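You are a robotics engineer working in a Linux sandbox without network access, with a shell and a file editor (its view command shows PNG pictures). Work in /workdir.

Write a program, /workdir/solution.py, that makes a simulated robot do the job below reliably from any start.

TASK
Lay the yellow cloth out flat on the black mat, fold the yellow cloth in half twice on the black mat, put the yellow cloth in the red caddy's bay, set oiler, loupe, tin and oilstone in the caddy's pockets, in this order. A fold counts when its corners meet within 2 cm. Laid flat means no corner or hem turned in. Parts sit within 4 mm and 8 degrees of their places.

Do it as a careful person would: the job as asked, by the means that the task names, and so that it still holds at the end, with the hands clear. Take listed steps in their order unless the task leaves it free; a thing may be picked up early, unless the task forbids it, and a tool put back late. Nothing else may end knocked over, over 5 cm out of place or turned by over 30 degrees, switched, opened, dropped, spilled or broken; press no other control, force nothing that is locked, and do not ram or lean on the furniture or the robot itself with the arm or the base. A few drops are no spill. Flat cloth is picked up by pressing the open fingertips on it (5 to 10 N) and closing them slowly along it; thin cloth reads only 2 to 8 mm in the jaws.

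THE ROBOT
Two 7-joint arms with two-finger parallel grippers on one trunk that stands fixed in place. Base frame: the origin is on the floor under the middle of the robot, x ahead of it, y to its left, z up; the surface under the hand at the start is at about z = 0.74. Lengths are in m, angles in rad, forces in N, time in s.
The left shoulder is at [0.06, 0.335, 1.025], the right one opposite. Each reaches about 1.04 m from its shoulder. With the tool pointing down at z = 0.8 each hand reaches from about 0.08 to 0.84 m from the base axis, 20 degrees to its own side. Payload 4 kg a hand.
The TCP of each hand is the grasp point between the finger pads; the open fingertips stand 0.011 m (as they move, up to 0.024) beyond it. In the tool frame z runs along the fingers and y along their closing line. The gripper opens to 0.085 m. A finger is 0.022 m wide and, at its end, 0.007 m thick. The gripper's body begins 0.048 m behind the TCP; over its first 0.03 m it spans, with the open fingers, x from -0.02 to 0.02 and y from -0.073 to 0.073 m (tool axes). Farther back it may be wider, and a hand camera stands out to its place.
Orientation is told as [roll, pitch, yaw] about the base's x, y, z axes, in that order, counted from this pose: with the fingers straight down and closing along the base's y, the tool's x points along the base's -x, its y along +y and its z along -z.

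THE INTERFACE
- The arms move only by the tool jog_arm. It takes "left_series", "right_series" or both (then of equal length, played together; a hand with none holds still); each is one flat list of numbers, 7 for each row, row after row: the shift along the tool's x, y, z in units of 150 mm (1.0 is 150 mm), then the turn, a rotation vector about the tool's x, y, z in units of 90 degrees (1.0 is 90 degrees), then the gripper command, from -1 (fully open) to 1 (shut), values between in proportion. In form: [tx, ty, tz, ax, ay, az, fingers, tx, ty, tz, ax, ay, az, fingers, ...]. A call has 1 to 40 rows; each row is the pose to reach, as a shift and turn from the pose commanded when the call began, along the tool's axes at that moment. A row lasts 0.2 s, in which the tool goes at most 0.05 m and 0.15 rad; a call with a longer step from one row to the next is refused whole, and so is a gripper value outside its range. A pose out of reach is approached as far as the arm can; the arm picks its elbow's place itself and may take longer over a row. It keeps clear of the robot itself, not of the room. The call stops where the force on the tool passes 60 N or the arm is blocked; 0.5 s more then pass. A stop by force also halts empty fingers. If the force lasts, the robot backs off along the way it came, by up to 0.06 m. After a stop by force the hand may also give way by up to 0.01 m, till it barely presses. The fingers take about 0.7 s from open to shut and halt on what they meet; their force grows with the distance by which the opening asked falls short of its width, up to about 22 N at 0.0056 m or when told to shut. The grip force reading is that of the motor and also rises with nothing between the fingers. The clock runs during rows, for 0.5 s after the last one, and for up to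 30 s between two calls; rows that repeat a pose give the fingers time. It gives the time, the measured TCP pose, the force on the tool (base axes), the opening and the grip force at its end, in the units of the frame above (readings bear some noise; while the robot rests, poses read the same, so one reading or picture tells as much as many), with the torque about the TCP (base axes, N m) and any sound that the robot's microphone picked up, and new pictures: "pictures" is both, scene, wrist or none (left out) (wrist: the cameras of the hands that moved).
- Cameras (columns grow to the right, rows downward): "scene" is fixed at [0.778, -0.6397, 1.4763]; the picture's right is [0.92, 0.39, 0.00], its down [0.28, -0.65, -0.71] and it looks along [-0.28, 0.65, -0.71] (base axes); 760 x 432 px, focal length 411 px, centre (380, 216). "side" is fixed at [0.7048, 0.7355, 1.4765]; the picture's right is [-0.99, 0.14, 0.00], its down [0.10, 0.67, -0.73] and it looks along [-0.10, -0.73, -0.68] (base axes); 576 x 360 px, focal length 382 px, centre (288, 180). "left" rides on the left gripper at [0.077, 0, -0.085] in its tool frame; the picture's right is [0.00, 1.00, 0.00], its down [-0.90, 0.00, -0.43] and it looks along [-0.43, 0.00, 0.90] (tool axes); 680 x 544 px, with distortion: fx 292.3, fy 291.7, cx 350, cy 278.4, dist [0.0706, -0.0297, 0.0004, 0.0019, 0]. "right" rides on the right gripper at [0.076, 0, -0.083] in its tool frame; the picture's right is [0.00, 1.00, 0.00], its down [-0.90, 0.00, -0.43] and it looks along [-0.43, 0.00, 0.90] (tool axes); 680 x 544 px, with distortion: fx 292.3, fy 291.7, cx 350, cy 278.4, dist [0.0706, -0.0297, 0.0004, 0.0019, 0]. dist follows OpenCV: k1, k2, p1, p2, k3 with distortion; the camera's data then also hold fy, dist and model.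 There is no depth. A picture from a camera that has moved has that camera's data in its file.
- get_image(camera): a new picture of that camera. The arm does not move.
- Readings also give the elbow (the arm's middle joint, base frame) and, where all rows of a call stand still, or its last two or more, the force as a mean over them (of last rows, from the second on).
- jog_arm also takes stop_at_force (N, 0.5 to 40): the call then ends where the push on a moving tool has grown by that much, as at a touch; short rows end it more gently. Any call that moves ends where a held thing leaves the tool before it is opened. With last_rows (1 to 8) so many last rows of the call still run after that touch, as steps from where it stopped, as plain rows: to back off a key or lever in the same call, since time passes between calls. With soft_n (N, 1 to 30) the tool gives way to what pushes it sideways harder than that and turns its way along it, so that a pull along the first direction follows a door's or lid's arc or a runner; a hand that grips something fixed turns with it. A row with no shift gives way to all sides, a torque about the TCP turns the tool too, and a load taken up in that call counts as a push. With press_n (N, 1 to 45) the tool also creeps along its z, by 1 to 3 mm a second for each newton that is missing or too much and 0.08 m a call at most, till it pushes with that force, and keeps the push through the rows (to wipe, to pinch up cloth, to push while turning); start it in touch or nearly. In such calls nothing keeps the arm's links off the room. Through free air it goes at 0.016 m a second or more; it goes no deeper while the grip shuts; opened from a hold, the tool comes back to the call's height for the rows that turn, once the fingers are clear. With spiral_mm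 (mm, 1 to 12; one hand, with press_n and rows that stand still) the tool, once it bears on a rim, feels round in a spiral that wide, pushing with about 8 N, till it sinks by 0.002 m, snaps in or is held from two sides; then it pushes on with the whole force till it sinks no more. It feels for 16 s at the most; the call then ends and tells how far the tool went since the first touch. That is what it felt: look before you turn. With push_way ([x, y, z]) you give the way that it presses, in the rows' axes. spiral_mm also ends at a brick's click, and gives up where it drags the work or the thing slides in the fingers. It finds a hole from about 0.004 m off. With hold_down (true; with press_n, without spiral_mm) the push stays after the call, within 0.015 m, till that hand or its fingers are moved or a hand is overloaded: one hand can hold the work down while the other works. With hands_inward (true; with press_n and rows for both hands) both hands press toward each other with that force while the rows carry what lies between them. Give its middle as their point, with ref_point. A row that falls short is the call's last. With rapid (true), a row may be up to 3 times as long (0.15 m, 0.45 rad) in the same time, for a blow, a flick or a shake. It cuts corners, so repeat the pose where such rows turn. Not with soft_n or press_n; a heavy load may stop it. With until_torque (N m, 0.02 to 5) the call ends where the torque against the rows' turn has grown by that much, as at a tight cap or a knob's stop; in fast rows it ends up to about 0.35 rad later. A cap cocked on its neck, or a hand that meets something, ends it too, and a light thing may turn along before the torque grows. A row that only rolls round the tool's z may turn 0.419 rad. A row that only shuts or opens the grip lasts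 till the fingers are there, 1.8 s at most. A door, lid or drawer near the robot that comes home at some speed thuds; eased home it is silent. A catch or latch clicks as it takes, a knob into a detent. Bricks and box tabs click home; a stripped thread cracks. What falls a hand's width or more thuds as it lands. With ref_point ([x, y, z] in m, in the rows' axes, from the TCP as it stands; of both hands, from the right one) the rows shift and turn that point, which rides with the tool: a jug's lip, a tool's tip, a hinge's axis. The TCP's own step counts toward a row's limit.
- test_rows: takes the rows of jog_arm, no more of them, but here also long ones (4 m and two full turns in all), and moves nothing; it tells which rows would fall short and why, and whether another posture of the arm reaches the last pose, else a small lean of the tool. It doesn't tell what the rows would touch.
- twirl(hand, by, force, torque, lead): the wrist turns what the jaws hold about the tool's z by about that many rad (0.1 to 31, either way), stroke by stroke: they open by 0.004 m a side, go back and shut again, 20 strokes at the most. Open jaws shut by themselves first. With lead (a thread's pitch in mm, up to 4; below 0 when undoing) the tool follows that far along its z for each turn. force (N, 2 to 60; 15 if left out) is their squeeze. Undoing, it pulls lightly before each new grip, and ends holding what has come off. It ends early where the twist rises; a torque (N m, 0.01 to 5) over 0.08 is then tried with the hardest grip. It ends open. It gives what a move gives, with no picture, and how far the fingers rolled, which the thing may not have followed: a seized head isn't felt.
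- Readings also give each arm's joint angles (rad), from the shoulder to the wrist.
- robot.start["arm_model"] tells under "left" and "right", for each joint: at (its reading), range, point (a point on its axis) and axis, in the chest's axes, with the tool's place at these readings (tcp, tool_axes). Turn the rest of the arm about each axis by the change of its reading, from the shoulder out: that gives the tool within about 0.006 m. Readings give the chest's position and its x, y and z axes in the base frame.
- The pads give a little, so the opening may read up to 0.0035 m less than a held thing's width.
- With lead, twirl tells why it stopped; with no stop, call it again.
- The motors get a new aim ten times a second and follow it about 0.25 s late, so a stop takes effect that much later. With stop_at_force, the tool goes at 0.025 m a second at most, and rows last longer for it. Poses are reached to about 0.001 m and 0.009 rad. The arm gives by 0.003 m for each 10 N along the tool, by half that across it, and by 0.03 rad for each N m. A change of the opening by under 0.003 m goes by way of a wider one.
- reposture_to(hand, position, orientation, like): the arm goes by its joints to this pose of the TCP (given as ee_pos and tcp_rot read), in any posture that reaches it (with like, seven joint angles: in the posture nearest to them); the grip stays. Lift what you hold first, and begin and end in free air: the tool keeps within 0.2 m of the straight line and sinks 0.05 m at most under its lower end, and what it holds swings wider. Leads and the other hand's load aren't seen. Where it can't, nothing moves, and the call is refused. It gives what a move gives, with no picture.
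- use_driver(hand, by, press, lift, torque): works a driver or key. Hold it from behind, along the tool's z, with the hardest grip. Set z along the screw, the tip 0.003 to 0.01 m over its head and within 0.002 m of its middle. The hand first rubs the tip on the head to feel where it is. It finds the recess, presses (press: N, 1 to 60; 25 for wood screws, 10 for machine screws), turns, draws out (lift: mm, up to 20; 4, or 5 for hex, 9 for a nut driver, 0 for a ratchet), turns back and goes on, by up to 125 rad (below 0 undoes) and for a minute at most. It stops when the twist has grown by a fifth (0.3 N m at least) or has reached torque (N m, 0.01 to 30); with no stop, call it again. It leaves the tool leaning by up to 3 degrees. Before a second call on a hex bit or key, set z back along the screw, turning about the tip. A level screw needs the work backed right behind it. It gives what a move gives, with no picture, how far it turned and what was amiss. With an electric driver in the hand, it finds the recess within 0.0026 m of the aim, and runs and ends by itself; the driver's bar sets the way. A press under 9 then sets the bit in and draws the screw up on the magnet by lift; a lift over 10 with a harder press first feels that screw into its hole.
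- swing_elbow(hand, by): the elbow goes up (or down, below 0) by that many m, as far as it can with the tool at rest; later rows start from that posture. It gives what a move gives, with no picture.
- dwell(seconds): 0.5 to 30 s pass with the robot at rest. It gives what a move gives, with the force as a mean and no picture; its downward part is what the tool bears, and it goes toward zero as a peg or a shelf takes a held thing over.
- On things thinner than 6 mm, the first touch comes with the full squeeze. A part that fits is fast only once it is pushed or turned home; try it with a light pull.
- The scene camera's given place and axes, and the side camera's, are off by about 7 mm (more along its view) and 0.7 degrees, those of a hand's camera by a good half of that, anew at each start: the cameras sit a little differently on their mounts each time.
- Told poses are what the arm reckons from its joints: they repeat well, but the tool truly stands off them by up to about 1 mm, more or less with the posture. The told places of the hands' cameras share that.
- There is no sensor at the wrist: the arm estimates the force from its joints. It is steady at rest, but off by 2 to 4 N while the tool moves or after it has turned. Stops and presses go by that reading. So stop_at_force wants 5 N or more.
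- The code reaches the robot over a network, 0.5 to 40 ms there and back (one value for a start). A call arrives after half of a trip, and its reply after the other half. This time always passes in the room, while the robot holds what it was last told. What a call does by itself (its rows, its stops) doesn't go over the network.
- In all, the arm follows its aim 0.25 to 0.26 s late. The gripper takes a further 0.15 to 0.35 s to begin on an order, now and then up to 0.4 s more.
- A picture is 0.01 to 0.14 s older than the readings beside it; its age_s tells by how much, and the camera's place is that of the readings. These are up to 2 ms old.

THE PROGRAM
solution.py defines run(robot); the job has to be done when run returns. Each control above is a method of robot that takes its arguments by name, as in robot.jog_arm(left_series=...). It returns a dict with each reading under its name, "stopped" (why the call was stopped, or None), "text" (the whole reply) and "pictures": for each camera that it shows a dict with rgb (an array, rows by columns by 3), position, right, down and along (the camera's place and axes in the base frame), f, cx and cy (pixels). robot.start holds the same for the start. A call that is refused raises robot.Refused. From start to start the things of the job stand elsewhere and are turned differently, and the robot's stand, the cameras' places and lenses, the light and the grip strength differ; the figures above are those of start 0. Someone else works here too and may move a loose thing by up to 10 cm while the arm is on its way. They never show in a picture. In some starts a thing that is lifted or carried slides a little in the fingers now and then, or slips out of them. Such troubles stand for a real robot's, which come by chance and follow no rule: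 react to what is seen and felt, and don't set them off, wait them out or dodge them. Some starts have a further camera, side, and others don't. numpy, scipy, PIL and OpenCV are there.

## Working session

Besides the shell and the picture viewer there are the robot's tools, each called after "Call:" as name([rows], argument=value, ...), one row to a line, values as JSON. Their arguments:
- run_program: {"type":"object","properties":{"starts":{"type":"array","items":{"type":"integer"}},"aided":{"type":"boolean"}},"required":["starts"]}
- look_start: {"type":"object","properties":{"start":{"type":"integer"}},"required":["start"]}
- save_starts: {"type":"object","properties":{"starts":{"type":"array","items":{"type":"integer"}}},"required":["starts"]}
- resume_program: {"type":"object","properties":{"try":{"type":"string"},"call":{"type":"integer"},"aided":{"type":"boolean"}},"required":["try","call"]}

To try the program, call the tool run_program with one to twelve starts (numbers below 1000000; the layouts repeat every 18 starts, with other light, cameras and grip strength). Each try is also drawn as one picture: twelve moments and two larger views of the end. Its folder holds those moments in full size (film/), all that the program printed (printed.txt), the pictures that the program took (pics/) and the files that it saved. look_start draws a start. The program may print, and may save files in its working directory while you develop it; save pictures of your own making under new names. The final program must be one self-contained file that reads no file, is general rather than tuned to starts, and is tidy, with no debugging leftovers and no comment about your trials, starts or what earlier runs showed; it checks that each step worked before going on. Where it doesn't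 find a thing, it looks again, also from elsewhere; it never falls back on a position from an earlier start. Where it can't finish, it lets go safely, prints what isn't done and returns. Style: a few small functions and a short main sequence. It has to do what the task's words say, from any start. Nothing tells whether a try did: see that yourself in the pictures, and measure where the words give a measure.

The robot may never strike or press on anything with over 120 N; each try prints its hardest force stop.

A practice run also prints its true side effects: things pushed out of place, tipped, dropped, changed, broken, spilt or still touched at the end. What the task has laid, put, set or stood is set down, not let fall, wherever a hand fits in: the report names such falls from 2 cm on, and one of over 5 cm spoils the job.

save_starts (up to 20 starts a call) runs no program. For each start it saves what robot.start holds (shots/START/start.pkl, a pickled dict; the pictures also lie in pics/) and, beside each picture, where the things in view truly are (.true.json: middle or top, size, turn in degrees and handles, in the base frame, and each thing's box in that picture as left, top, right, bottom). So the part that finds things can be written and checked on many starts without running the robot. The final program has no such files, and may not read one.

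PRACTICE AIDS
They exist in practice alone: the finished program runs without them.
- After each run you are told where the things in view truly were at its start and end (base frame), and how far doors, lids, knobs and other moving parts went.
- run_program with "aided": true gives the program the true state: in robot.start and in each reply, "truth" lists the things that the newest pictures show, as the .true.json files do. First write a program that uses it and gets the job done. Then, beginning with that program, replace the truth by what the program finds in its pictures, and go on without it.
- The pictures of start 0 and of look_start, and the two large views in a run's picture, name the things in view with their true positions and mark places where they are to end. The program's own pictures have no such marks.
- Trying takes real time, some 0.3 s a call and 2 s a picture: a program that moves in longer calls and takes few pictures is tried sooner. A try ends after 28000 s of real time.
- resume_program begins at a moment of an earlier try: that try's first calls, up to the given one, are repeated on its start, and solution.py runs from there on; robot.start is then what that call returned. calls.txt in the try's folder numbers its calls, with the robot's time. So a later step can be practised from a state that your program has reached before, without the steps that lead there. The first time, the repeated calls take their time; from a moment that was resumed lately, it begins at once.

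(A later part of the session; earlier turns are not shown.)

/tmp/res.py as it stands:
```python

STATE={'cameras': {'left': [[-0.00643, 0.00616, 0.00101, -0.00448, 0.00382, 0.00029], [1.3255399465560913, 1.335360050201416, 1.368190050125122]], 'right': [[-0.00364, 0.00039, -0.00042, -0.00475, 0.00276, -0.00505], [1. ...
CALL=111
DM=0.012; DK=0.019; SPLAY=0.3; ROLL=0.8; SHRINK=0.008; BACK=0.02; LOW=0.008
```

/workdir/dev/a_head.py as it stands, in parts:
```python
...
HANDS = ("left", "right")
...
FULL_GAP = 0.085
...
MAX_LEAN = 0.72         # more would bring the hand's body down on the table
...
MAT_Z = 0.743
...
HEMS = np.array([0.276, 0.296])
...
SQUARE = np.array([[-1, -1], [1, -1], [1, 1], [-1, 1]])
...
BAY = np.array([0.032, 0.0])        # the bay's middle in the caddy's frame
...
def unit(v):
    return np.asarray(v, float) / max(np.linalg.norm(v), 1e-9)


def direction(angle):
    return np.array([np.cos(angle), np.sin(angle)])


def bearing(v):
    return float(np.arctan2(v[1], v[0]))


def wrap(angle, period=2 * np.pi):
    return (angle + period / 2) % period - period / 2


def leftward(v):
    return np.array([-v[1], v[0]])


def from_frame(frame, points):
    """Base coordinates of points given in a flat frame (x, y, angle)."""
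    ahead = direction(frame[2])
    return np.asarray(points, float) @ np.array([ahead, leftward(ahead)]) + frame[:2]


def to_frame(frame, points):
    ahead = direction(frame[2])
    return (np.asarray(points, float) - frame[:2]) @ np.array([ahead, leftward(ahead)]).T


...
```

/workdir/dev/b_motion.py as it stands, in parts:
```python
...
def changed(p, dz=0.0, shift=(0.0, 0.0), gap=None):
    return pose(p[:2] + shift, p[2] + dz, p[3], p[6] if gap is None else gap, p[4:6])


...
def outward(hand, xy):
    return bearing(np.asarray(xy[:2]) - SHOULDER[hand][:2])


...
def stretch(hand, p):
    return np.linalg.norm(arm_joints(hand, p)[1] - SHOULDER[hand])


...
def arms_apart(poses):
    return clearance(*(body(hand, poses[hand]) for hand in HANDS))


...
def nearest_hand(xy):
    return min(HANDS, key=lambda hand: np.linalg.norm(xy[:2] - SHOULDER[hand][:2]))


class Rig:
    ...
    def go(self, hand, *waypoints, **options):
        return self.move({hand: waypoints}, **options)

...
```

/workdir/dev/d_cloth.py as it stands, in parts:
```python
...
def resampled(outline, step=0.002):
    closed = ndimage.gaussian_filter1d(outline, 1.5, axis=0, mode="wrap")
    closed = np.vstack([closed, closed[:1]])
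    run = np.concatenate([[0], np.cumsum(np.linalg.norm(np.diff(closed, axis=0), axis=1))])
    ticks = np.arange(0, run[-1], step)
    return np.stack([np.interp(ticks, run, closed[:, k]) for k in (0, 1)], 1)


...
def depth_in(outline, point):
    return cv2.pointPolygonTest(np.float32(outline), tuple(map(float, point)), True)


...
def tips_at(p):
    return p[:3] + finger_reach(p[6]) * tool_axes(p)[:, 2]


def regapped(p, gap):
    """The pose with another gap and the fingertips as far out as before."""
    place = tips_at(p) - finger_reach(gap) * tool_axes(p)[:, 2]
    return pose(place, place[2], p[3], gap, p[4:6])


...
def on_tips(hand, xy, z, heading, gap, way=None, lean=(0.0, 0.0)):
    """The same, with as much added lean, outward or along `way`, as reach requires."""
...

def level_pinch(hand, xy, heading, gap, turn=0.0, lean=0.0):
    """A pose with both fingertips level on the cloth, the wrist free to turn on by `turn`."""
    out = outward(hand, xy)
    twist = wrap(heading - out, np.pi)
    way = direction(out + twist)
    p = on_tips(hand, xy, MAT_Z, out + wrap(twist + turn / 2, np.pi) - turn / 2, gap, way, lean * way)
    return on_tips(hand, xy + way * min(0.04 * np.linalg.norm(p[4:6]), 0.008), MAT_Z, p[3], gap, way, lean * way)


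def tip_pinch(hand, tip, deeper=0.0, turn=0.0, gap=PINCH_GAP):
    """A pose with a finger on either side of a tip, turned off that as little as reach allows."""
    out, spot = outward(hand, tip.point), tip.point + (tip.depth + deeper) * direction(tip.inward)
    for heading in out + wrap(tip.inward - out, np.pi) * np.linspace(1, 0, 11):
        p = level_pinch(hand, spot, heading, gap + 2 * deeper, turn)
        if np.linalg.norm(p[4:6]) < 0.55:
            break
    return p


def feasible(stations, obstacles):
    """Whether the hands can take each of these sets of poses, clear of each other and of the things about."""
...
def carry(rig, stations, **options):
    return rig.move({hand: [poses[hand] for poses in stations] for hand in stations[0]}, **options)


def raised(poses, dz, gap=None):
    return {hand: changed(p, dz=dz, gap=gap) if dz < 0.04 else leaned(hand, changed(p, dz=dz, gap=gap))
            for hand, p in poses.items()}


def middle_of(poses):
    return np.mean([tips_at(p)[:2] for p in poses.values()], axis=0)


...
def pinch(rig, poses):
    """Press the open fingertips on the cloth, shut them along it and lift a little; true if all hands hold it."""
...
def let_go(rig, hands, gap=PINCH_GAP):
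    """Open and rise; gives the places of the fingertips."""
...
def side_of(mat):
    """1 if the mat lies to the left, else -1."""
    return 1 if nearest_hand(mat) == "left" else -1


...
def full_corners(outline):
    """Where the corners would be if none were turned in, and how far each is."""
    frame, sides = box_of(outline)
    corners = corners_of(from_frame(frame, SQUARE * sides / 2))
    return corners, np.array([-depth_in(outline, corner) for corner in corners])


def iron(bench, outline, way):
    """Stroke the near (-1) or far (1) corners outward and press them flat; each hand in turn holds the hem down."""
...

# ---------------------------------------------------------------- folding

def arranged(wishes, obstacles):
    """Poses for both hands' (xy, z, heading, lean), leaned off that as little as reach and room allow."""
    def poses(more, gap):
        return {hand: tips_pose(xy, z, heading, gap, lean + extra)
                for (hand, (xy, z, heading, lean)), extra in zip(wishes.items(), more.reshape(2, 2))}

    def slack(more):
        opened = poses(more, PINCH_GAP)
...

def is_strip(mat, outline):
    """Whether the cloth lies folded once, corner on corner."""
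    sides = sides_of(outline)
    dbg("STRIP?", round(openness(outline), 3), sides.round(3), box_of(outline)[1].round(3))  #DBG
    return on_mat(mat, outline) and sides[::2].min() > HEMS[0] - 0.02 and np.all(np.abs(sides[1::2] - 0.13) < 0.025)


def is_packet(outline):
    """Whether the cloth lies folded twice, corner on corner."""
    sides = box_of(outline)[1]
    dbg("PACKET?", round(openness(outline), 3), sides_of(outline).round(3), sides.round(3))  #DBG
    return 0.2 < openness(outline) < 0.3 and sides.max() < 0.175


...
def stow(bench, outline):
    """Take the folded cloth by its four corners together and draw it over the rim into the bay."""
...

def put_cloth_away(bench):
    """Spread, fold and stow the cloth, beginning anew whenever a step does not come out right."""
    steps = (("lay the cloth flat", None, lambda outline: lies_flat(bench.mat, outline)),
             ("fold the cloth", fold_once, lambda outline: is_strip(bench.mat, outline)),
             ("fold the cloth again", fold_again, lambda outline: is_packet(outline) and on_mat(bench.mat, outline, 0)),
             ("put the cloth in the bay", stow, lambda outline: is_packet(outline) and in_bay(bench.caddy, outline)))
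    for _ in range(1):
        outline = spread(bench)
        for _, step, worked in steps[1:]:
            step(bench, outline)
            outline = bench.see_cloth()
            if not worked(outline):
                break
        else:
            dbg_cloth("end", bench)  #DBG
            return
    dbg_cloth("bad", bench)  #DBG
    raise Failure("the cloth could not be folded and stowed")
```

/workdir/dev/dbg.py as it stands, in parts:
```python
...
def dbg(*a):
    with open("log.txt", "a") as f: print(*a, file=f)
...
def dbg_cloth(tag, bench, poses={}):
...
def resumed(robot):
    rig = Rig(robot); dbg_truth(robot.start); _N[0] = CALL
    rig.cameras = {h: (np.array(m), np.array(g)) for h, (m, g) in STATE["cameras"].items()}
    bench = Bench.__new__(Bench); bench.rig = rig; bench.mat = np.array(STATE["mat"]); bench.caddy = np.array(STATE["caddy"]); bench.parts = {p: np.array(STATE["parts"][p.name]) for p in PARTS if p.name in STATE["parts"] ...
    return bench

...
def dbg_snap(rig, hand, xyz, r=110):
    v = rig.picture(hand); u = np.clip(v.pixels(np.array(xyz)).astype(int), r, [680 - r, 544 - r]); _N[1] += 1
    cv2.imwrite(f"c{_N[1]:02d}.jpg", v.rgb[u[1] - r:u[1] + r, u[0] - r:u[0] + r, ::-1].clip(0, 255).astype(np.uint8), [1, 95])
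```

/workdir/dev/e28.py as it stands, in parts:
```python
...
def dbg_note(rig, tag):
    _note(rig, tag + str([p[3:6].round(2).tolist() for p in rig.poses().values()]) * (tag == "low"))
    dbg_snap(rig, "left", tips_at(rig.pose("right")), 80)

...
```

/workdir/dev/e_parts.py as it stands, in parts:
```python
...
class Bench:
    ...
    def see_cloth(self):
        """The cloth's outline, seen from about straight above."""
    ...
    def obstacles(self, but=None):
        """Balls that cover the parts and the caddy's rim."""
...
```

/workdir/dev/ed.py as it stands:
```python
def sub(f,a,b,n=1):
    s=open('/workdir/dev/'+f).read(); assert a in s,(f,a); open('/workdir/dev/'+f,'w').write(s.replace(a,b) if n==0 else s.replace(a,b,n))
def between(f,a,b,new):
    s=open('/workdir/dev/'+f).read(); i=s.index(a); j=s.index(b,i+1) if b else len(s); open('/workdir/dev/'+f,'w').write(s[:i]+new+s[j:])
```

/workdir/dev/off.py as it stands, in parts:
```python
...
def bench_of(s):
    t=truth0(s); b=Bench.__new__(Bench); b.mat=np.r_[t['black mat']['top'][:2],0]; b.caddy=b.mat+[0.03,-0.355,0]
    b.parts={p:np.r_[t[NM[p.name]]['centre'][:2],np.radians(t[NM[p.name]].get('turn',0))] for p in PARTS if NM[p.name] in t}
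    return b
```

```bash
cd /workdir && cat dev/dbg.py dev/e28.py dev/e29.py dev/e23.py dev/e27.py dev/res.py dev/mk.sh dev/show.sh dev/ev.py dev/cz.py dev/f1.py; ls; ls runs 2>/dev/null | tail -5
```

```text
import time as _time, pickle as _pickle
_T0 = _time.time(); TRUTH = {}; LAST = []; _N = [0, 0]
def dbg(*a):
    with open("log.txt", "a") as f: print(*a, file=f)
def dbg_truth(reply):
    _N[0] += 1
    for t in reply.get("truth") or []: TRUTH[t["name"]] = t
def dbg_call(rig, rows, first, options):
    s = rig.state; dbg_truth(s)
    out = f"  #{_N[0]} t={s['time']:.1f} real={_time.time()-_T0:.0f} {options or ''}"
    for h, poses in rows.items():
        goal = poses[first:first + 40][-1]; p = rig.pose(h)
        miss = np.linalg.norm(goal[:3] - p[:3])
        out += f" | {h[0]} {np.round(p[:6], 3).tolist()} gap={s[h+'_finger_gap']} F={s[h+'_ft_force']}"
        if miss > 0.006 and not options: out += f" MISS {miss:.3f} q={s[h+'_joint angles']}"
    extra = [l for l in s["text"].split("\n") if not l.startswith(("left", "right", "chest", "time"))]
    dbg(out, *extra)
    if s["time"] > globals().get("CAP", 1e9): raise TimeoutError("cap")
def dbg_cloth(tag, bench, poses={}):
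    view, outline = LAST; mid = box_of(outline)[0][:2]
    half = 0.25 if openness(outline) > 0.31 or tag[:3] in ("one", "far", "hem") else 0.125
    plan = Plan(bench.mat[:2] - [0.02, 0] if on_mat(bench.mat, mid) and half > 0.2 else mid, half, MAT_Z + 0.002, half / 220)
    im = np.ascontiguousarray(view.sample(plan.points).clip(0, 255).astype(np.uint8)[..., ::-1])
    px = lambda p: tuple(int(round(v)) for v in (np.asarray(p[:2]) - plan.origin) / plan.step)
    c = TRUTH.get("yellow cloth")
    if c:
        k = np.array(c["own_corners"])
        for q, col in zip(k, ((0, 0, 255), (0, 255, 0), (255, 0, 255), (255, 255, 0))): cv2.circle(im, px(view.ground(view.pixels(q), MAT_Z + 0.002)[0]), 5, col, 2)
        dbg("CLOTH", tag, c["own_corners"], c["lies_open"], c["top_z"], "hems", np.linalg.norm((k - np.roll(k, -1, 0))[:, :2], axis=1).round(3).tolist(), "spread", np.linalg.norm((k[:, None] - k)[..., :2], axis=2).max().round(3), f"#{_N[0]}")
    else: dbg("CLOTH", tag, "[[]]", round(openness(outline), 2), f"#{_N[0]}")
    for p in poses.values():
        for s in (1, -1): cv2.line(im, *[px(from_frame([*tips_at(p)[:2], p[3]], [x, s * (p[6] / 2 + 0.003)])) for x in (-0.011, 0.011)], (255, 60, 0), 2)
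    im = np.ascontiguousarray(im.transpose(1, 0, 2)[::-1, ::-1])
    cv2.putText(im, f"{tag} #{_N[0]} a={openness(outline):.3f}", (4, im.shape[0] - 6), 0, 0.7, (255, 255, 255), 2)
    _N[1] += 1
    cv2.imwrite(f"d{_N[1]:02d}.jpg", im)
    _pickle.dump(dict(tag=tag, call=_N[0], outline=outline, mat=bench.mat, truth=c, poses=poses, parts={p.name: f for p, f in bench.parts.items()}), open(f"d{_N[1]:02d}.pkl", "wb"))

def dbg_held(tag, x=None):
    c = TRUTH.get("yellow cloth")
    dbg("HELD", tag, x is not None and np.round(np.array(x) * 1000).astype(int).tolist(), c and np.round((np.array(c["own_corners"]) - [0, 0, MAT_Z]) * 1000).astype(int).tolist())

def guarded(main):
    def run(robot):
        try: main(robot)
        except Exception:
            import traceback; dbg("EXC", traceback.format_exc())
    return run

def resumed(robot):
    rig = Rig(robot); dbg_truth(robot.start); _N[0] = CALL
    rig.cameras = {h: (np.array(m), np.array(g)) for h, (m, g) in STATE["cameras"].items()}
    bench = Bench.__new__(Bench); bench.rig = rig; bench.mat = np.array(STATE["mat"]); bench.caddy = np.array(STATE["caddy"]); bench.parts = {p: np.array(STATE["parts"][p.name]) for p in PARTS if p.name in STATE["parts"]}; bench.cloth = np.array(STATE["cloth"])
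    return bench

def dbg_bench(bench):
    dbg("STATE", dict(cameras={h: [np.round(x, 5).tolist() for x in c] for h, c in bench.rig.cameras.items()}, mat=bench.mat.round(5).tolist(), caddy=bench.caddy.round(5).tolist()))

TRUE_NAME = {"oiler": "small oiler", "loupe": "black loupe", "tin": "marking blue tin", "oilstone": "orange oilstone"}
def dbg_part(tag, part, frame, oversize, share, view):
    t = TRUTH.get(TRUE_NAME[part.name])
    dbg(tag, part.name, f"#{_N[0]}", frame.round(4).tolist(), "err", t and np.round((frame[:2] - t["centre"][:2]) * 1000, 1).tolist(), t and t["foot_top_z"], t and t["tilt"], "over", round(oversize * 1000, 1), "share", round(float(share), 2))

def dbg_note(rig, tag):
    rig.picture("scene"); dbg_held(tag, [tips_at(p) - [0, 0, MAT_Z] for p in rig.poses().values()])

def dbg_snap(rig, hand, xyz, r=110):
    v = rig.picture(hand); u = np.clip(v.pixels(np.array(xyz)).astype(int), r, [680 - r, 544 - r]); _N[1] += 1
    cv2.imwrite(f"c{_N[1]:02d}.jpg", v.rgb[u[1] - r:u[1] + r, u[0] - r:u[0] + r, ::-1].clip(0, 255).astype(np.uint8), [1, 95])

def end_pinches(corners):
    along = bearing(corners[1:3].mean(0) - corners[[0, 3]].mean(0))
    grips = ("left", corners[3], along - np.pi / 4, DM), ("right", corners[0], along + np.pi / 4, DK)
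    return {hand: level_pinch(hand, corner + depth * direction(inward), inward, 0.06, lean=0.7) for hand, corner, inward, depth in grips}

_note = dbg_note
def dbg_note(rig, tag):
    _note(rig, tag + str([p[3:6].round(2).tolist() for p in rig.poses().values()]) * (tag == "low"))
    dbg_snap(rig, "left", tips_at(rig.pose("right")), 80)

def rolled_over(poses, way, share, places, height, gap=0.0):
    axis, result = at_height(leftward(way), 0.0), {}
    for hand, xy in places.items():
        axes = tool_axes(poses[hand])
        side = np.sign(axis @ axes[:, 2])
        splay = Rotation.from_rotvec(SPLAY * share * side * unit(np.cross(axes[:, 2], axis)))
        roll = Rotation.from_euler("z", ROLL * share ** 2 * side)
        turned = Rotation.from_rotvec(1.05 * share * axis) * splay * Rotation.from_matrix(axes) * roll
        heading, lean = attitude(turned.as_matrix(), poses[hand][3])
        result[hand] = on_tips(hand, xy, MAT_Z + height, heading, gap, way, lean)
    return result

def lay_over(rig, poses, way, far):
    across, starts = unit(far[0] - far[1]), np.array([tips_at(rig.pose(hand))[:2] for hand in HANDS])
    width = np.linalg.norm(tips_at(poses["left"]) - tips_at(poses["right"])) - SHRINK
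    ends = far.mean(0) + np.outer([width / 2, -width / 2], across)
    def station(back, share, height, gap=0.0, out=0.0):
        return rolled_over(poses, way, share, dict(zip(HANDS, ends + back * leftward(across) + np.outer([out, -out], across))), height, gap)
    carry(rig, [station(*s) for s in ((0.1, 0.75, 0.11), (0.04, 1, 0.055), (BACK, 1, LOW))], speed=0.07)
    dbg_note(rig, "low"); dbg("HELD F", rig.state["left_ft_force"], rig.state["right_ft_force"])
    carry(rig, [station(BACK, 1, LOW, gap) for gap in (0.008, 0.008, 0.016, 0.016)], speed=0.04)
    dbg_note(rig, "opened")
    carry(rig, [station(BACK - 0.025, 1, LOW, 0.016, 0.025)], speed=0.04)
    dbg_note(rig, "out")

@guarded
def run(robot):
    bench = resumed(robot); rig = bench.rig
    fold_again(bench, bench.see_cloth()); is_packet(bench.see_cloth()); dbg_cloth("end", bench)

def stow(bench, outline):
    rig, corners, hand = bench.rig, full_corners(outline)[0], nearest_hand(bench.caddy)
    inward = unit(corners[0] - corners[2])
    poses = {hand: level_pinch(hand, corners[2] + DEPTH * inward, bearing(inward), 0.085, -1.6)}
    dbg_cloth("stow", bench, poses)
    if not (feasible([poses], bench.obstacles()) and pinch(rig, poses)):
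        return
    dbg_note(rig, "pinched"); dbg_snap(rig, "scene", tips_at(rig.pose(hand)), 70)
    p = poses[hand]
    for x, y, height, heading, gap in ROUTE:
        rig.go(hand, on_tips(hand, from_frame(bench.caddy, BAY + [x, y]), MAT_Z + height, p[3] + heading - 0.785, gap), speed=0.08)
        dbg_note(rig, f"{x} {y}"); dbg_snap(rig, "scene", tips_at(rig.pose(hand)) + [0, 0.05, 0], 70)
    bench.cloth = let_go(rig, poses)[0] + [-0.06, 0.06]

@guarded
def run(robot):
    bench = resumed(robot); rig = bench.rig
    stow(bench, bench.see_cloth()); is_packet(bench.see_cloth()); dbg_cloth("end", bench)

@guarded
def run(robot):
    rig = Rig(robot); dbg_truth(robot.start); _N[0] = 0
    bench = Bench(rig); dbg_bench(bench)
    put_cloth_away(bench)

@guarded
def run(robot):
    put_cloth_away(resumed(robot))
import sys,re,glob,pickle,numpy as np
# res.py TRY CALL [lines] : constants for a resumed run -> /tmp/res.py
d=f'/workdir/runs/{sys.argv[1]}'; call=int(sys.argv[2])
m=re.search(r'^STATE (.*)$',open(d+'/log.txt').read(),re.M) or re.search(r'^STATE=(.*)$',open(d+'/solution.py').read(),re.M)
S=eval(m[1]); P=min((pickle.load(open(f,'rb')) for f in glob.glob(d+'/d*.pkl')),key=lambda p:abs(p['call']-call))
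S['parts']={k:np.round(v,4).tolist() for k,v in P['parts'].items()}; S['cloth']=((P['outline'].min(0)+P['outline'].max(0))/2).round(3).tolist()
open('/tmp/res.py','w').write(f"\nSTATE={S}\nCALL={call}\n"+'\n'.join(sys.argv[3:])+'\n')
#!/bin/bash
# mk.sh main.py : debug build
cd /workdir; cat dev/a_head.py dev/b_motion.py dev/c_vision.py dev/d_cloth.py $(ls dev/e_parts.py 2>/dev/null) dev/dbg.py "$@" > solution.py; python3 dev/lint.py solution.py; date
#!/bin/bash
cd /workdir; dev/last.sh ${1:-200}; R=$(ls -d runs/* | tail -1); python3 dev/mont.py /tmp/m.png ${2:-4} ${3:-330} $(ls $R/[cdp][0-9]*.jpg | awk -F/ '{print substr($NF,2) " " $0}' | sort -n | cut -d' ' -f2)
import sys,glob,re
# ev.py run : one line of events per try
for f in sorted(glob.glob(f'/workdir/runs/{sys.argv[1]}*/log.txt')):
    out=[]; L=open(f).read().split('\n')
    for i,l in enumerate(L):
        if l.startswith('CLOTH'):
            m=re.match(r'CLOTH (\S*).*\]\] (\S+)',l); out.append(f'|{float(m[2])*100:.0f} {m[1]}')
            s=re.search(r'spread (\S+)',l)
            if s and m[1] in('stow','end','bad'): out.append(f'<{float(s[1])*1000:.0f}>')
        elif l.startswith('PINCH FAILED'): out.append('FAIL')
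        elif l.startswith(('SLIP','UNWIND')): out.append(l.split()[0])
        elif l.startswith('DONE'): out.append(l)
        elif re.match(r'^\S*(Error|Failure|Refused)',l): out.append(l[:90])
        elif ' MISS ' in l and 'stopped' not in l: out.append('MISS'+l.split()[0])
        elif "'press_n'" in l and 'stopped' not in l: out.append('('+','.join(f'{float(g)*1000:.0f}' for g in re.findall(r'gap=(\S+)',l))+')')
    t=re.findall(r't=(\S+) real=(\d+)','\n'.join(L))
    print(f.split('/')[3][4:].replace('start','s'),' '.join(out).replace(' (','('),t[-1] if t else '')
import sys,glob,pickle,numpy as np
exec(open('/workdir/dev/off.py').read())
for d in sorted(glob.glob(f'/workdir/runs/{sys.argv[1]}*')):
    out=[]
    for f in sorted(glob.glob(d+'/d*.pkl'))[:int(sys.argv[2])]:
        a=pickle.load(open(f,'rb'))
        if not a['truth']: continue
        k=np.array(a['truth']['own_corners'])
        held=''.join('ABCD'[i] for p in a['poses'].values() for i in range(4) if np.linalg.norm(tips_at(p)[:2]-k[i,:2])<0.03)
        z=' '.join(f'{v:.0f}' for v in (k[:,2]-MAT_Z)*1000)
        out.append((f'[{z}] ' if a['truth']['lies_open']>0.75 else '')+a['tag'][:4].strip()+held)
    print(d[14:],' | '.join(out))
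import sys,glob,pickle,numpy as np
exec(open('/workdir/dev/off.py').read())
# f1.py run : corner pair offsets (bottom - top) after fold 1
for d in sorted(glob.glob(f'/workdir/runs/{sys.argv[1]}*')):
    P=[pickle.load(open(f,'rb')) for f in sorted(glob.glob(d+'/d*.pkl'))]
    for a,b in zip(P,P[1:]):
        if a['tag'].startswith('fold1') and b['truth']:
            k0=np.array(a['truth']['own_corners']); k=np.array(b['truth']['own_corners'])
            order=[np.argmin(np.linalg.norm(k0[:,:2]-c,axis=1)) for c in corners_of(a['outline'])]
            nr,fr,fl,nl=(k[order]-[0,0,MAT_Z])*1000
            s=np.sign(a['mat'][1])
            print(d[14:],a['call'],'flat',(sides_of(a['outline'])*1000).round(),'R',(s*(fr-nr)).round()[:2],'L',(s*(fl-nl)).round()[:2],'z',np.round([fr[2],nr[2],fl[2],nl[2]]),'strip',(sides_of(b['outline'])*1000).round(),round(openness(b['outline']),3),b['truth']['top_z'])
__pycache__
dev
dev_bak1
dev_bak2
dev_bak3
pics
runs
shots
solution.py
start0
summ.py
057_start15
058_start15
059_start15
060_start15
061_start15
```

```bash
cd /workdir && cat > dev/e30.py <<'EOF'

def fold_again(bench, outline):
    rig, corners = bench.rig, full_corners(outline)[0]
    middles = corners[2:].mean(0), corners[:2].mean(0)
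    line = unit(middles[0] - middles[1])
    spots = [middle - side * (inset - depth_in(outline, middle)) * line for middle, side, inset in zip(middles, (1, -1), INSET)]
    for lean in np.arange(0, 0.7, 0.02):
        poses = {hand: level_pinch(hand, spot, bearing(line), GAP2, lean=lean) for hand, spot in zip(HANDS, spots)}
        if feasible([poses], bench.obstacles()): break
    dbg("HELD lean", lean, poses)
    dbg_cloth("fold2", bench, poses)
    if not pinch(rig, poses): return
    poses = rig.poses(); middle = middle_of(poses); way = leftward(line)
    def station(run, height, lean):
        return arranged({hand: (tips_at(p)[:2] + run * way, MAT_Z + height, p[3], lean * way) for hand, p in poses.items()}, bench.obstacles())
    def snap(tag):
        dbg_note(rig, tag); dbg_snap(rig, "scene", [*middle, MAT_Z + 0.05], 60)
    snap("pinched")
    carry(rig, [station(0, h, 0) for h in (0.08, HANG + 0.02)], speed=0.1, hold=2)
    snap("up")
    down = [station(run * HANG, h, LEAN) for run, h in ((0, HANG + 0.005), (0.8, 0.72 * HANG), (1.45, LOW))]
    carry(rig, down, speed=0.1)
    snap("laid")
    carry(rig, [{hand: changed(p, 0, run * way, 0.016) for hand, p in down[-1].items()} for run in (0.001, 0.002, 0.003, 0.004, STROKE)], speed=0.04)
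    let_go(rig, HANDS, 0.016)
    bench.cloth = middle + 0.12 * way

@guarded
def run(robot):
    bench = resumed(robot); rig = bench.rig
    fold_again(bench, bench.see_cloth()); is_packet(bench.see_cloth()); dbg_cloth("end", bench)
EOF
cat dev/last.sh; python3 dev/res.py 057_start15 111 "GAP2=0.07; INSET=(0.015,0.018); HANG=0.115; LEAN=-0.2; LOW=0.011; STROKE=0.06" && dev/mk.sh /tmp/res.py dev/e30.py
```

```text
#!/bin/bash
# short report of the newest run
cd /workdir; R=$(ls -d runs/* | tail -1)
grep -E "^(CLOTH|HELD|PINCH|SLIP|EXC|[A-Za-z]*Error|  File|Failure)|Force stop|blocked" $R/log.txt | sed -E 's/real=[0-9]+//; s/ \{\}$//' | cut -c1-${1:-230}
unused: ['put_cloth_away', 'set_part', 'dbg_bench']
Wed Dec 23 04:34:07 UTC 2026
```

Call:
resume_program(try="057_start15", call=111, aided=true)

```text
start 15: the program ran to its end; ended at 266 s after 9 calls; force stops 0; side effects: wiper is still touched; picture: runs/062_start15/film.png
truly, at the start (base frame, m): yellow cloth middle [0.35, -0.057, 0.756], its own corners [[0.268, -0.088, 0.741], [0.335, -0.007, 0.741], [0.388, -0.027, 0.777], [0.31, -0.157, 0.742]], 25% lying open; black mat top [0.67, 0.195, 0.743], turned -90.0 degrees; red caddy's bay top [0.732, -0.16, 0.744], turned -90.0 degrees; black loupe middle [0.272, -0.116, 0.76], turned 148.0 degrees; small oiler middle [0.511, -0.274, 0.799], turned -48.0 degrees; marking blue tin middle [0.49, -0.125, 0.756], turned -164.0 degrees; orange oilstone middle [0.419, -0.019, 0.752], turned -60.0 degrees; red caddy middle [0.7, -0.16, 0.755], turned -90.0 degrees; blue lead middle [0.562, -0.425, 0.746]; blue plug middle [0.682, -0.383, 0.751], turned -90.0 degrees; blue plug middle [0.682, -0.467, 0.751], turned -90.0 degrees
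truly, at the end (base frame, m): yellow cloth middle [0.644, 0.181, 0.752], its own corners [[0.767, 0.124, 0.745], [0.534, 0.117, 0.752], [0.538, 0.107, 0.746], [0.743, 0.118, 0.76]], 41% lying open; black mat top [0.67, 0.195, 0.743], turned -90.0 degrees; red caddy's bay top [0.732, -0.16, 0.744], turned -90.0 degrees; black loupe middle [0.271, -0.116, 0.76], turned 148.0 degrees; small oiler middle [0.511, -0.274, 0.799], turned -48.0 degrees; marking blue tin middle [0.49, -0.125, 0.756], turned -164.0 degrees; orange oilstone middle [0.419, -0.019, 0.752], turned -60.0 degrees; red caddy middle [0.7, -0.16, 0.755], turned -90.0 degrees
```

```bash
cd /workdir && dev/show.sh 220 5 280
```

```text
HELD lean 0.44 {'left': array([ 0.64298821,  0.24112026,  0.76299952, -1.59767441, -0.01182493,
CLOTH fold2 [[0.782, 0.105, 0.744], [0.503, 0.117, 0.748], [0.501, 0.111, 0.749], [0.771, 0.109, 0.761]] 0.5 0.761 hems [0.279, 0.006, 0.27, 0.012] spread 0.281 #113
HELD pinched [[642, 234, 21], [640, 130, 18]] [[767, 124, 2], [534, 117, 9], [538, 107, 3], [743, 118, 17]]
EXC Traceback (most recent call last):
  File "solution.py", line 1414, in run
  File "solution.py", line 1473, in run
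  File "solution.py", line 1461, in fold_again
  File "solution.py", line 666, in carry
  File "solution.py", line 248, in move
```

View /tmp/m.png

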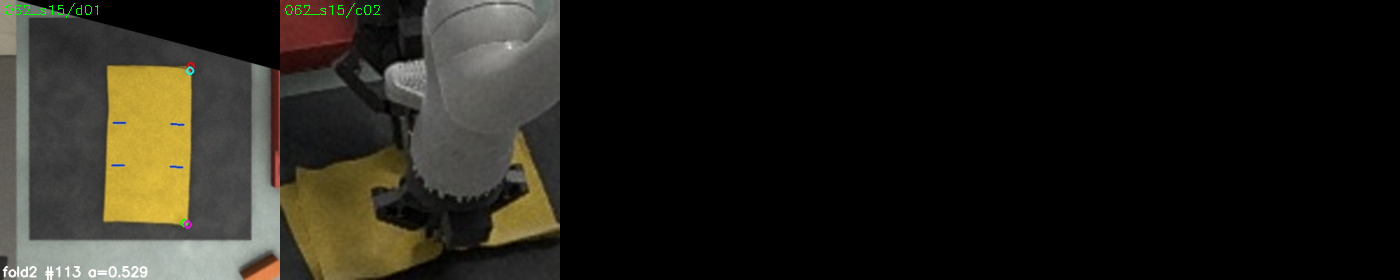

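```bash
cd /workdir && sed -i 's/p\[3\], lean \* way) for hand/p[3], p[4:6] + lean * way) for hand/' dev/e30.py && dev/mk.sh /tmp/res.py dev/e30.py
```

```text
unused: ['put_cloth_away', 'set_part', 'dbg_bench']
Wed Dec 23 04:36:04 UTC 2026
```

Call:
resume_program(try="057_start15", call=111, aided=true)

```text
start 15: the program ran to its end; ended at 279 s after 20 calls; force stops 0; side effects: none; picture: runs/063_start15/film.png
truly, at the start (base frame, m): yellow cloth middle [0.35, -0.057, 0.756], its own corners [[0.268, -0.088, 0.741], [0.335, -0.007, 0.741], [0.388, -0.027, 0.777], [0.31, -0.157, 0.742]], 25% lying open; black mat top [0.67, 0.195, 0.743], turned -90.0 degrees; red caddy's bay top [0.732, -0.16, 0.744], turned -90.0 degrees; black loupe middle [0.272, -0.116, 0.76], turned 148.0 degrees; small oiler middle [0.511, -0.274, 0.799], turned -48.0 degrees; marking blue tin middle [0.49, -0.125, 0.756], turned -164.0 degrees; orange oilstone middle [0.419, -0.019, 0.752], turned -60.0 degrees; red caddy middle [0.7, -0.16, 0.755], turned -90.0 degrees; blue lead middle [0.562, -0.425, 0.746]; blue plug middle [0.682, -0.383, 0.751], turned -90.0 degrees; blue plug middle [0.682, -0.467, 0.751], turned -90.0 degrees
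truly, at the end (base frame, m): yellow cloth middle [0.49, 0.175, 0.747], its own corners [[0.543, 0.09, 0.75], [0.542, 0.103, 0.745], [0.535, 0.094, 0.746], [0.528, 0.094, 0.765]], 27% lying open; black mat top [0.67, 0.195, 0.743], turned -90.0 degrees; red caddy's bay top [0.732, -0.16, 0.744], turned -90.0 degrees; black loupe middle [0.271, -0.116, 0.76], turned 148.0 degrees; small oiler middle [0.511, -0.274, 0.799], turned -48.0 degrees; marking blue tin middle [0.49, -0.125, 0.756], turned -164.0 degrees; orange oilstone middle [0.419, -0.019, 0.752], turned -60.0 degrees; red caddy middle [0.7, -0.16, 0.755], turned -90.0 degrees; blue lead middle [0.562, -0.425, 0.746]; blue plug middle [0.682, -0.383, 0.751], turned -90.0 degrees; blue plug middle [0.682, -0.467, 0.751], turned -90.0 degrees
```

```bash
cd /workdir && dev/show.sh 220 5 280
```

```text
HELD lean 0.44 {'left': array([ 0.6430092 ,  0.24117663,  0.76299952, -1.59641594, -0.0112714 ,
CLOTH fold2 [[0.782, 0.105, 0.744], [0.503, 0.117, 0.748], [0.501, 0.111, 0.749], [0.771, 0.109, 0.761]] 0.5 0.761 hems [0.279, 0.006, 0.27, 0.012] spread 0.281 #113
HELD pinched [[644, 233, 20], [640, 130, 19]] [[751, 104, 1], [533, 115, 6], [534, 109, 5], [740, 107, 16]]
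HELD up [[643, 233, 140], [640, 130, 140]] [[651, 106, 27], [616, 118, 31], [615, 110, 30], [666, 107, 44]]
HELD laid [[476, 238, 18], [473, 134, 16]] [[584, 108, 3], [575, 117, 1], [568, 106, 3], [576, 114, 21]]
CLOTH end [[0.543, 0.09, 0.75], [0.542, 0.103, 0.745], [0.535, 0.094, 0.746], [0.528, 0.094, 0.765]] 0.27 0.765 hems [0.013, 0.011, 0.007, 0.016] spread 0.017 #131
```

View /tmp/m.png

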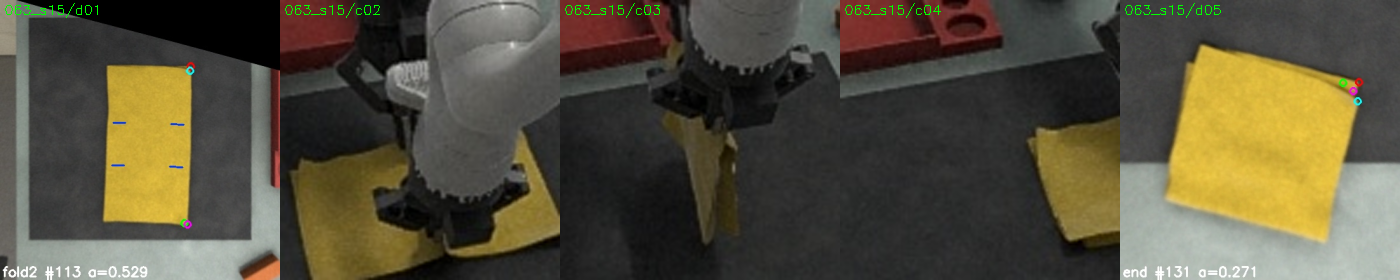

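```bash
cd /workdir && rm -rf dev_bak4 && cp -r dev dev_bak4 && cat dev/ed.py dev/off.py && python3 dev/cz.py 049 40 | cut -c1-60,200-2000 | rev | cut -c1-150 | rev
```

```text
def sub(f,a,b,n=1):
    s=open('/workdir/dev/'+f).read(); assert a in s,(f,a); open('/workdir/dev/'+f,'w').write(s.replace(a,b) if n==0 else s.replace(a,b,n))
def between(f,a,b,new):
    s=open('/workdir/dev/'+f).read(); i=s.index(a); j=s.index(b,i+1) if b else len(s); open('/workdir/dev/'+f,'w').write(s[:i]+new+s[j:])
# offline helpers
import json,glob,os,sys,re
import cv2,numpy as np
src=''.join(open('/workdir/dev/'+f).read() for f in ('a_head.py','b_motion.py','c_vision.py','d_cloth.py','e_parts.py') if os.path.exists('/workdir/dev/'+f))
exec(src)
def dbg(*a): pass
def load(f,*cam):
    d=json.load(open(f[:-4]+'.json')); d['rgb']=np.ascontiguousarray(cv2.imread(f)[...,::-1]); return View(d,*cam)
def truth0(s):
    th={}
    for f in glob.glob(f'/workdir/shots/{s%18}/pics/*.true.json'):
        for t in json.load(open(f))['things']: th[t['name']]=t
    return th
def mounts(run):
    L=open(f'/workdir/runs/{run}/log.txt').read()
    return dict(zip(HANDS,[np.array(eval(x)[:6]) for x in re.findall(r'^mount (\[.*?\])',L,re.M)]))
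import pickle
def calib(run,h):
    f=f'/workdir/runs/{run}/calib_{h}.pkl'
    if not os.path.exists(f):
        fs=[x for x in sorted(glob.glob(f'/workdir/runs/{run}/pics/*_{h}.png')) if not os.path.basename(x).startswith('000')][:4]
        t=np.r_[truth0(int(run.split('start')[1]))['black mat']['top'][:2],0]
        m,mat=fit_mount([load(x) for x in fs],t+[0.003,0.003,0])
        grey=np.median([load(x).sample(Plan(mat,0.14,MAT_Z,0.005).points) for x in fs],axis=(0,1,2))
        pickle.dump((m,mat,grey),open(f,'wb'))
    return pickle.load(open(f,'rb'))
def st(run):
    L=open(f'/workdir/runs/{run}/log.txt').read(); return eval(re.search(r'^STATE (.*)$',L,re.M)[1])
def vw(run,f):
    f=glob.glob(f'/workdir/runs/{run}/pics/{f}*.png')[0] if '/' not in f else f
    h=f.split('_')[-1][:-4]
    return load(f,*[np.array(x) for x in st(run)['cameras'].get(h,())])
def dbg_part(*a): pass
OILER,LOUPE,TIN,OILSTONE=PARTS; LAST=[]
def dbg_cloth(*a): pass
NM={"oiler": "small oiler", "loupe": "black loupe", "tin": "marking blue tin", "oilstone": "orange oilstone"}
def bench_of(s):
    t=truth0(s); b=Bench.__new__(Bench); b.mat=np.r_[t['black mat']['top'][:2],0]; b.caddy=b.mat+[0.03,-0.355,0]
    b.parts={p:np.r_[t[NM[p.name]]['centre'][:2],np.radians(t[NM[p.name]].get('turn',0))] for p in PARTS if NM[p.name] in t}
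    return bbash: rev: command not found
bash: rev: command not found
```

```bash
cd /workdir && python3 dev/cz.py 049 40 | awk '{n=length($0); print substr($0,1,12), substr($0,n>170?n-170:13)}'
cat > /tmp/p.py <<'EOF'
exec(open('/workdir/dev/ed.py').read())
between('d_cloth.py','def level_pinch','def tip_pinch','''def level_pinch(hand, xy, heading, gap, turn=0.0, lean=(0.0, 0.0)):
    """A pose with both fingertips level on the cloth, the wrist free to turn on by `turn`."""
    out = outward(hand, xy)
    twist = wrap(heading - out, np.pi)
    way = direction(out + twist)
    p = on_tips(hand, xy, MAT_Z, out + wrap(twist + turn / 2, np.pi) - turn / 2, gap, way, lean)
    return on_tips(hand, xy + unit(p[4:6]) * min(0.04 * np.linalg.norm(p[4:6]), 0.008), MAT_Z, p[3], gap, way, lean)


''')
between('d_cloth.py','def end_pinches','def is_strip','''def crease_pinches(bench, outline, fold, turn):
    """Pinch poses at the middles of the left and right edge, and how far the hands must lean apart; or None."""
    corners = full_corners(outline)[0]
    middles = corners[2:].mean(0), corners[:2].mean(0)
    inwards = np.outer([1, -1], unit(middles[1] - middles[0]))
    spots = [middle + (fold.inset - depth_in(outline, middle)) * inward for middle, inward in zip(middles, inwards)]
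    for splay in np.arange(0, MAX_LEAN, 0.02):
        poses = {hand: level_pinch(hand, spot, bearing(inward), fold.gap, turn, splay * inward)
                 for hand, spot, inward in zip(HANDS, spots, inwards)}
        if feasible([poses], bench.obstacles()):
            return poses, splay
    return None, None


def halving_stations(bench, poses, splay, fold, turn):
    """The way up until the halves hang together, and the slanting way down that lays them out."""
    def station(xy, share, height, lean):
        offsets = {hand: from_frame([0, 0, share * turn], tips_at(p)[:2] - middle) for hand, p in poses.items()}
        return arranged({hand: (xy + offset, MAT_Z + height, poses[hand][3] + share * turn, lean * way - splay * unit(offset))
                         for hand, offset in offsets.items()}, bench.obstacles())

    mat, middle = bench.mat, middle_of(poses)
    turn = wrap(mat[2] + np.pi / 2 + turn - bearing(tips_at(poses["left"]) - tips_at(poses["right"])))
    start, way = from_frame(mat, np.add(fold.start, [0, np.clip(0.02 - mat[1], -0.03, 0.11)])), direction(mat[2] + fold.way)
    top = fold.hang + 0.015
    up = [station(middle, 0, height, 0) for height in (0.08, top)]
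    up += [station(middle + share * (start - middle), share, top, 0.75 * share * fold.lean) for share in (0.25, 0.5, 0.75, 1)]
    slant = (0, fold.hang, 0.75), (0.55, 0.71 * fold.hang, 1), (1, fold.low, 1)
    return up, [station(start + part * fold.run * way, 1, height, share * fold.lean) for part, height, share in slant]


def halve(bench, outline, fold):
    """Pinch both ends of the crease, lift till the halves hang together, lay them down and stroke the crease flat."""
    rig, turn = bench.rig, fold.turn * side_of(bench.mat)
    poses, splay = crease_pinches(bench, outline, fold, turn)
    dbg_cloth(f"fold{FOLDS.index(fold) + 1}", bench, poses or {})  #DBG
    if poses and pinch(rig, poses):
        up, down = halving_stations(bench, rig.poses(), splay, fold, turn)
        way = direction(bench.mat[2] + fold.way)
        if carry(rig, up, speed=0.1, hold=2) and carry(rig, down, speed=0.1):
            dbg_note(rig, "laid")  #DBG
            carry(rig, [{hand: changed(p, 0, run * way, 0.015) for hand, p in down[-1].items()}
                        for run in (0.001, 0.002, 0.003, 0.004, fold.stroke)], speed=0.04)
        bench.cloth = np.mean(let_go(rig, HANDS, 0.015), axis=0) - 0.07 * way


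def fold_once(bench, outline):
    iron(bench, outline, -1)
    halve(bench, bench.see_cloth(), FOLDS[0])


def fold_again(bench, outline):
    halve(bench, outline, FOLDS[1])


''')
sub('d_cloth.py','''# ---------------------------------------------------------------- folding
''','''# ---------------------------------------------------------------- folding

# The fingers take the cloth `gap` wide, `inset` from its edges. It hangs `hang` low, is turned by `turn`, and is
# laid from `start` (mat's frame) over `run` along `way` till the fingertips are `low`; they then stroke on.
Fold = namedtuple("Fold", "gap inset hang turn start way run lean low stroke")
FOLDS = (Fold(0.04, 0.012, 0.135, -np.pi / 2, (-0.025, -0.158), np.pi / 2, 0.2, 0.4, 0.008, 0.045),
         Fold(0.07, 0.017, 0.12, 0.0, (0.075, 0.0), np.pi, 0.165, -0.2, 0.011, 0.06))

''')
between('d_cloth.py','def stow(','def put_cloth_away','''def stow(bench, outline):
    """Pinch the folded cloth where its two creases lie on each other, and tow it over the rim into the bay."""
    rig, corners, hand = bench.rig, full_corners(outline)[0], nearest_hand(bench.caddy)
    inward = unit(corners[0] - corners[2])
    p = level_pinch(hand, corners[2] + 0.028 * inward, bearing(inward), FULL_GAP, -1.6)
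    dbg_cloth("stow", bench, {hand: p})  #DBG
    if not (feasible([{hand: p}], bench.obstacles()) and pinch(rig, {hand: p})):
        return
    begun = to_frame(bench.caddy, tips_at(p)[:2])
    route = [(begun, 0.03, 0.005, 0.02, 0.2), (begun, 0.08, -0.045, 0.02, -0.4), ((begun + BAY) / 2, 0.05, 0.07, 0.02, -1.1),
             (BAY, -0.01, 0.16, 0.045, -1.6), (BAY, -0.025, 0.05, 0.045, -1.6), (BAY, 0.02, -0.04, 0.03, -1.1),
             (BAY, 0.055, -0.075, 0.008, -0.8)]
    level = p[3] + wrap(bench.caddy[2] - bearing(-inward))
    rig.go(hand, *[on_tips(hand, from_frame(bench.caddy, origin + [x, y]), MAT_Z + height, level + heading, 0.0)
                   for origin, x, y, height, heading in route], speed=0.08)
    dbg_note(rig, "towed")  #DBG
    bench.cloth = let_go(rig, [hand])[0] - 0.08 * direction(bench.caddy[2] - 0.8)


''')
EOF
python3 /tmp/p.py
cat > /tmp/t.py <<'EOF'
exec(open('/workdir/dev/off.py').read())
import time
def rect(f,s):
    c=from_frame(f,SQUARE*np.array(s)/2); return resampled(np.vstack([np.linspace(c[i],c[(i+1)%4],200) for i in range(4)]))
for s in range(18):
    b=bench_of(s); out=[]
    y=np.clip(0.02-b.mat[1],-0.03,0.11)
    for fold,o in zip(FOLDS,(rect(b.mat+[-0.035,-0.025*side_of(b.mat),0],HEMS),rect(b.mat+[-0.025,y+0.01,0],(0.28,0.145)))):
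        turn=fold.turn*side_of(b.mat); t=time.time()
        P,sp=crease_pinches(b,o,fold,turn)
        if not P: out.append('NONE'); continue
        up,dn=halving_stations(b,{h:regapped(p,0) for h,p in P.items()},sp,fold,turn)
        S=up+dn
        ap=min(arms_apart({h:a[h]+(c[h]-a[h])*u for h in HANDS}) for a,c in zip([P]+S,S) for u in np.linspace(0,1,5))
        out.append(f'splay {sp:.2f} pl {[round(np.linalg.norm(p[4:6]),2) for p in P.values()]} apart {ap:.3f} {arms_apart(raised(P,0.12)):.3f} str {max(stretch(h,p) for q in S for h,p in q.items()):.3f} lean {max(np.linalg.norm(p[4:6]) for q in S for p in q.values()):.2f} {max(np.linalg.norm(p[4:6]) for p in S[-1].values()):.2f}')
    p=level_pinch('right',b.mat[:2]+[-0.04,y+0.06],np.pi/4,0.085,-1.6)
    print(s,*out,np.linalg.norm(p[4:6]).round(2),feasible([{'right':p}],b.obstacles()),sep=' | ')
EOF
python3 /tmp/t.py | sed 's/np.float64//g'
```

```text
049_start0 o  5] dragD | [1 1 3 5] hemCB | [1 1 1 6] dragDA | [3 1 2 6] drag | [1 1 1 5] dragD | [1 1 2 5] hemCB | [6 1 5 5] dragDA | [4 1 3 6] drag | [1 1 3 5] dragD | [1 1 3 5] hemCB
049_start1 o ne | far | hemAB | [1 3 1 1] drag | [1 4 1 1] drag | [1 5 1 1] fold | foldBC | stowACD | bad
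049_start12  arAC | hemBC | hemAD | hemC | [1 30 11 4] hemAD | [2 9 6 1] drag | [1 9 6 9] drag | [1 10 5 9] drag | [1 10 6 9] hemBC | [2 5 6 1] dragAD | [3 7 5 1] drag | [1 7 5 7] fold
049_start15  mAB | [1 1 1 20] dragDC | [1 1 1 20] drag | [2 1 1 20] hemAB | [5 1 1 20] dragD | [3 1 1 20] drag | [4 1 1 20] hemAB | [5 1 1 20] dragD | [4 1 2 20] drag | [4 1 2 20] fold
049_start2 o neA | farC | farC | hemBC | hemAD | [7 1 1 1] dragBC | [3 0 1 1] drag | [3 1 5 1] drag | [3 1 4 1] fold | foldCD | stowABCD | bad
049_start3 o mDA | [4 10 1 1] dragCB | [3 4 1 3] drag | [8 1 1 1] dragB | [8 1 1 1] hemDA | [5 1 1 6] dragCB | [6 1 1 5] drag | [5 1 1 5] drag | [5 1 1 5] fold | foldAB | stowACD | bad
049_start4 o hemABD | [17 1 7 1] dragB | [1 1 1 1] drag | [1 1 18 1] hemBC | [1 1 16 1] drag | [1 2 16 1] drag | [1 2 16 1] hemBC | [1 1 16 1] dragC | [1 3 16 1] drag | [1 3 15 1] fold
049_start5 o mBC | [1 7 13 16] hemBC | [1 6 13 14] hemBC | hemBC | [1 8 13 15] hemBC | [1 8 13 15] hemBC | [1 8 14 11] hemBC | [1 7 14 15] hemBC | [1 8 13 11] hemBC | [1 7 13 18] hemBC
049_start6 o ne | farC | farB | hemDC | [1 10 8 1] dragB | [1 4 12 1] drag | [1 8 7 1] fold
049_start9 o 17 18 1] dragB | [8 17 15 2] drag | [8 17 14 2] hemDA | [6 17 19 1] dragB | [6 17 19 1] drag | [5 17 18 1] hemDA | [7 17 19 2] dragB | [7 17 15 1] drag | [7 17 14 1] hemDA
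0 | splay 0.00 pl [(0.0), (0.08)] apart 0.008 0.079 str 0.714 lean 0.51 0.44 | splay 0.48 pl [(0.48), (0.48)] apart 0.011 0.012 str 0.714 lean 0.62 0.52 | 0.42 | True
1 | splay 0.00 pl [(0.0), (0.0)] apart 0.018 0.068 str 0.714 lean 0.51 0.40 | splay 0.48 pl [(0.48), (0.48)] apart 0.011 0.011 str 0.684 lean 0.52 0.52 | 0.08 | True
2 | splay 0.00 pl [(0.0), (0.0)] apart 0.012 0.068 str 0.714 lean 0.45 0.41 | splay 0.48 pl [(0.48), (0.48)] apart 0.011 0.011 str 0.700 lean 0.52 0.52 | 0.18 | True
3 | splay 0.00 pl [(0.0), (0.0)] apart 0.011 0.068 str 0.714 lean 0.63 0.44 | splay 0.48 pl [(0.48), (0.48)] apart 0.011 0.011 str 0.713 lean 0.54 0.52 | 0.22 | True
4 | splay 0.00 pl [(0.0), (0.08)] apart 0.008 0.079 str 0.714 lean 0.51 0.44 | splay 0.48 pl [(0.48), (0.48)] apart 0.011 0.012 str 0.714 lean 0.62 0.52 | 0.42 | True
5 | splay 0.00 pl [(0.0), (0.08)] apart 0.008 0.079 str 0.714 lean 0.51 0.44 | splay 0.48 pl [(0.48), (0.48)] apart 0.011 0.012 str 0.714 lean 0.62 0.52 | 0.42 | True
6 | splay 0.00 pl [(0.0), (0.26)] apart 0.010 0.098 str 0.714 lean 0.48 0.48 | splay 0.34 pl [(0.34), (0.6)] apart 0.008 0.012 str 0.714 lean 0.64 0.50 | 0.54 | True
7 | splay 0.00 pl [(0.0), (0.0)] apart 0.012 0.068 str 0.714 lean 0.45 0.41 | splay 0.48 pl [(0.48), (0.48)] apart 0.011 0.011 str 0.700 lean 0.52 0.52 | 0.18 | True
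8 | splay 0.00 pl [(0.0), (0.0)] apart 0.027 0.068 str 0.714 lean 0.57 0.40 | splay 0.48 pl [(0.48), (0.48)] apart 0.011 0.011 str 0.673 lean 0.52 0.52 | 0.0 | True
9 | splay 0.00 pl [(0.0), (0.0)] apart 0.011 0.068 str 0.714 lean 0.63 0.44 | splay 0.48 pl [(0.48), (0.48)] apart 0.011 0.011 str 0.713 lean 0.54 0.52 | 0.22 | True
10 | splay 0.00 pl [(0.0), (0.0)] apart 0.019 0.068 str 0.714 lean 0.70 0.46 | splay 0.48 pl [(0.48), (0.48)] apart 0.011 0.011 str 0.713 lean 0.52 0.52 | 0.12 | True
11 | splay 0.00 pl [(0.0), (0.08)] apart 0.008 0.079 str 0.714 lean 0.51 0.44 | splay 0.48 pl [(0.48), (0.48)] apart 0.011 0.012 str 0.714 lean 0.62 0.52 | 0.42 | True
12 | splay 0.00 pl [(0.36), (0.0)] apart 0.006 0.112 str 0.714 lean 0.56 0.43 | splay 0.48 pl [(0.48), (0.48)] apart 0.011 0.011 str 0.714 lean 0.61 0.52 | 0.0 | True
13 | splay 0.00 pl [(0.0), (0.0)] apart 0.012 0.068 str 0.714 lean 0.45 0.41 | splay 0.48 pl [(0.48), (0.48)] apart 0.011 0.011 str 0.700 lean 0.52 0.52 | 0.18 | True
14 | splay 0.00 pl [(0.0), (0.0)] apart 0.011 0.068 str 0.714 lean 0.63 0.44 | splay 0.48 pl [(0.48), (0.48)] apart 0.011 0.011 str 0.713 lean 0.54 0.52 | 0.22 | True
15 | splay 0.00 pl [(0.0), (0.0)] apart 0.010 0.068 str 0.714 lean 0.43 0.43 | splay 0.48 pl [(0.48), (0.48)] apart 0.011 0.011 str 0.713 lean 0.52 0.52 | 0.3 | True
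16 | splay 0.00 pl [(0.0), (0.08)] apart 0.008 0.079 str 0.714 lean 0.51 0.44 | splay 0.48 pl [(0.48), (0.48)] apart 0.011 0.012 str 0.714 lean 0.62 0.52 | 0.42 | True
17 | splay 0.00 pl [(0.0), (0.0)] apart 0.011 0.070 str 0.714 lean 0.57 0.43 | splay 0.48 pl [(0.48), (0.48)] apart 0.011 0.011 str 0.714 lean 0.57 0.52 | 0.32 | True
```

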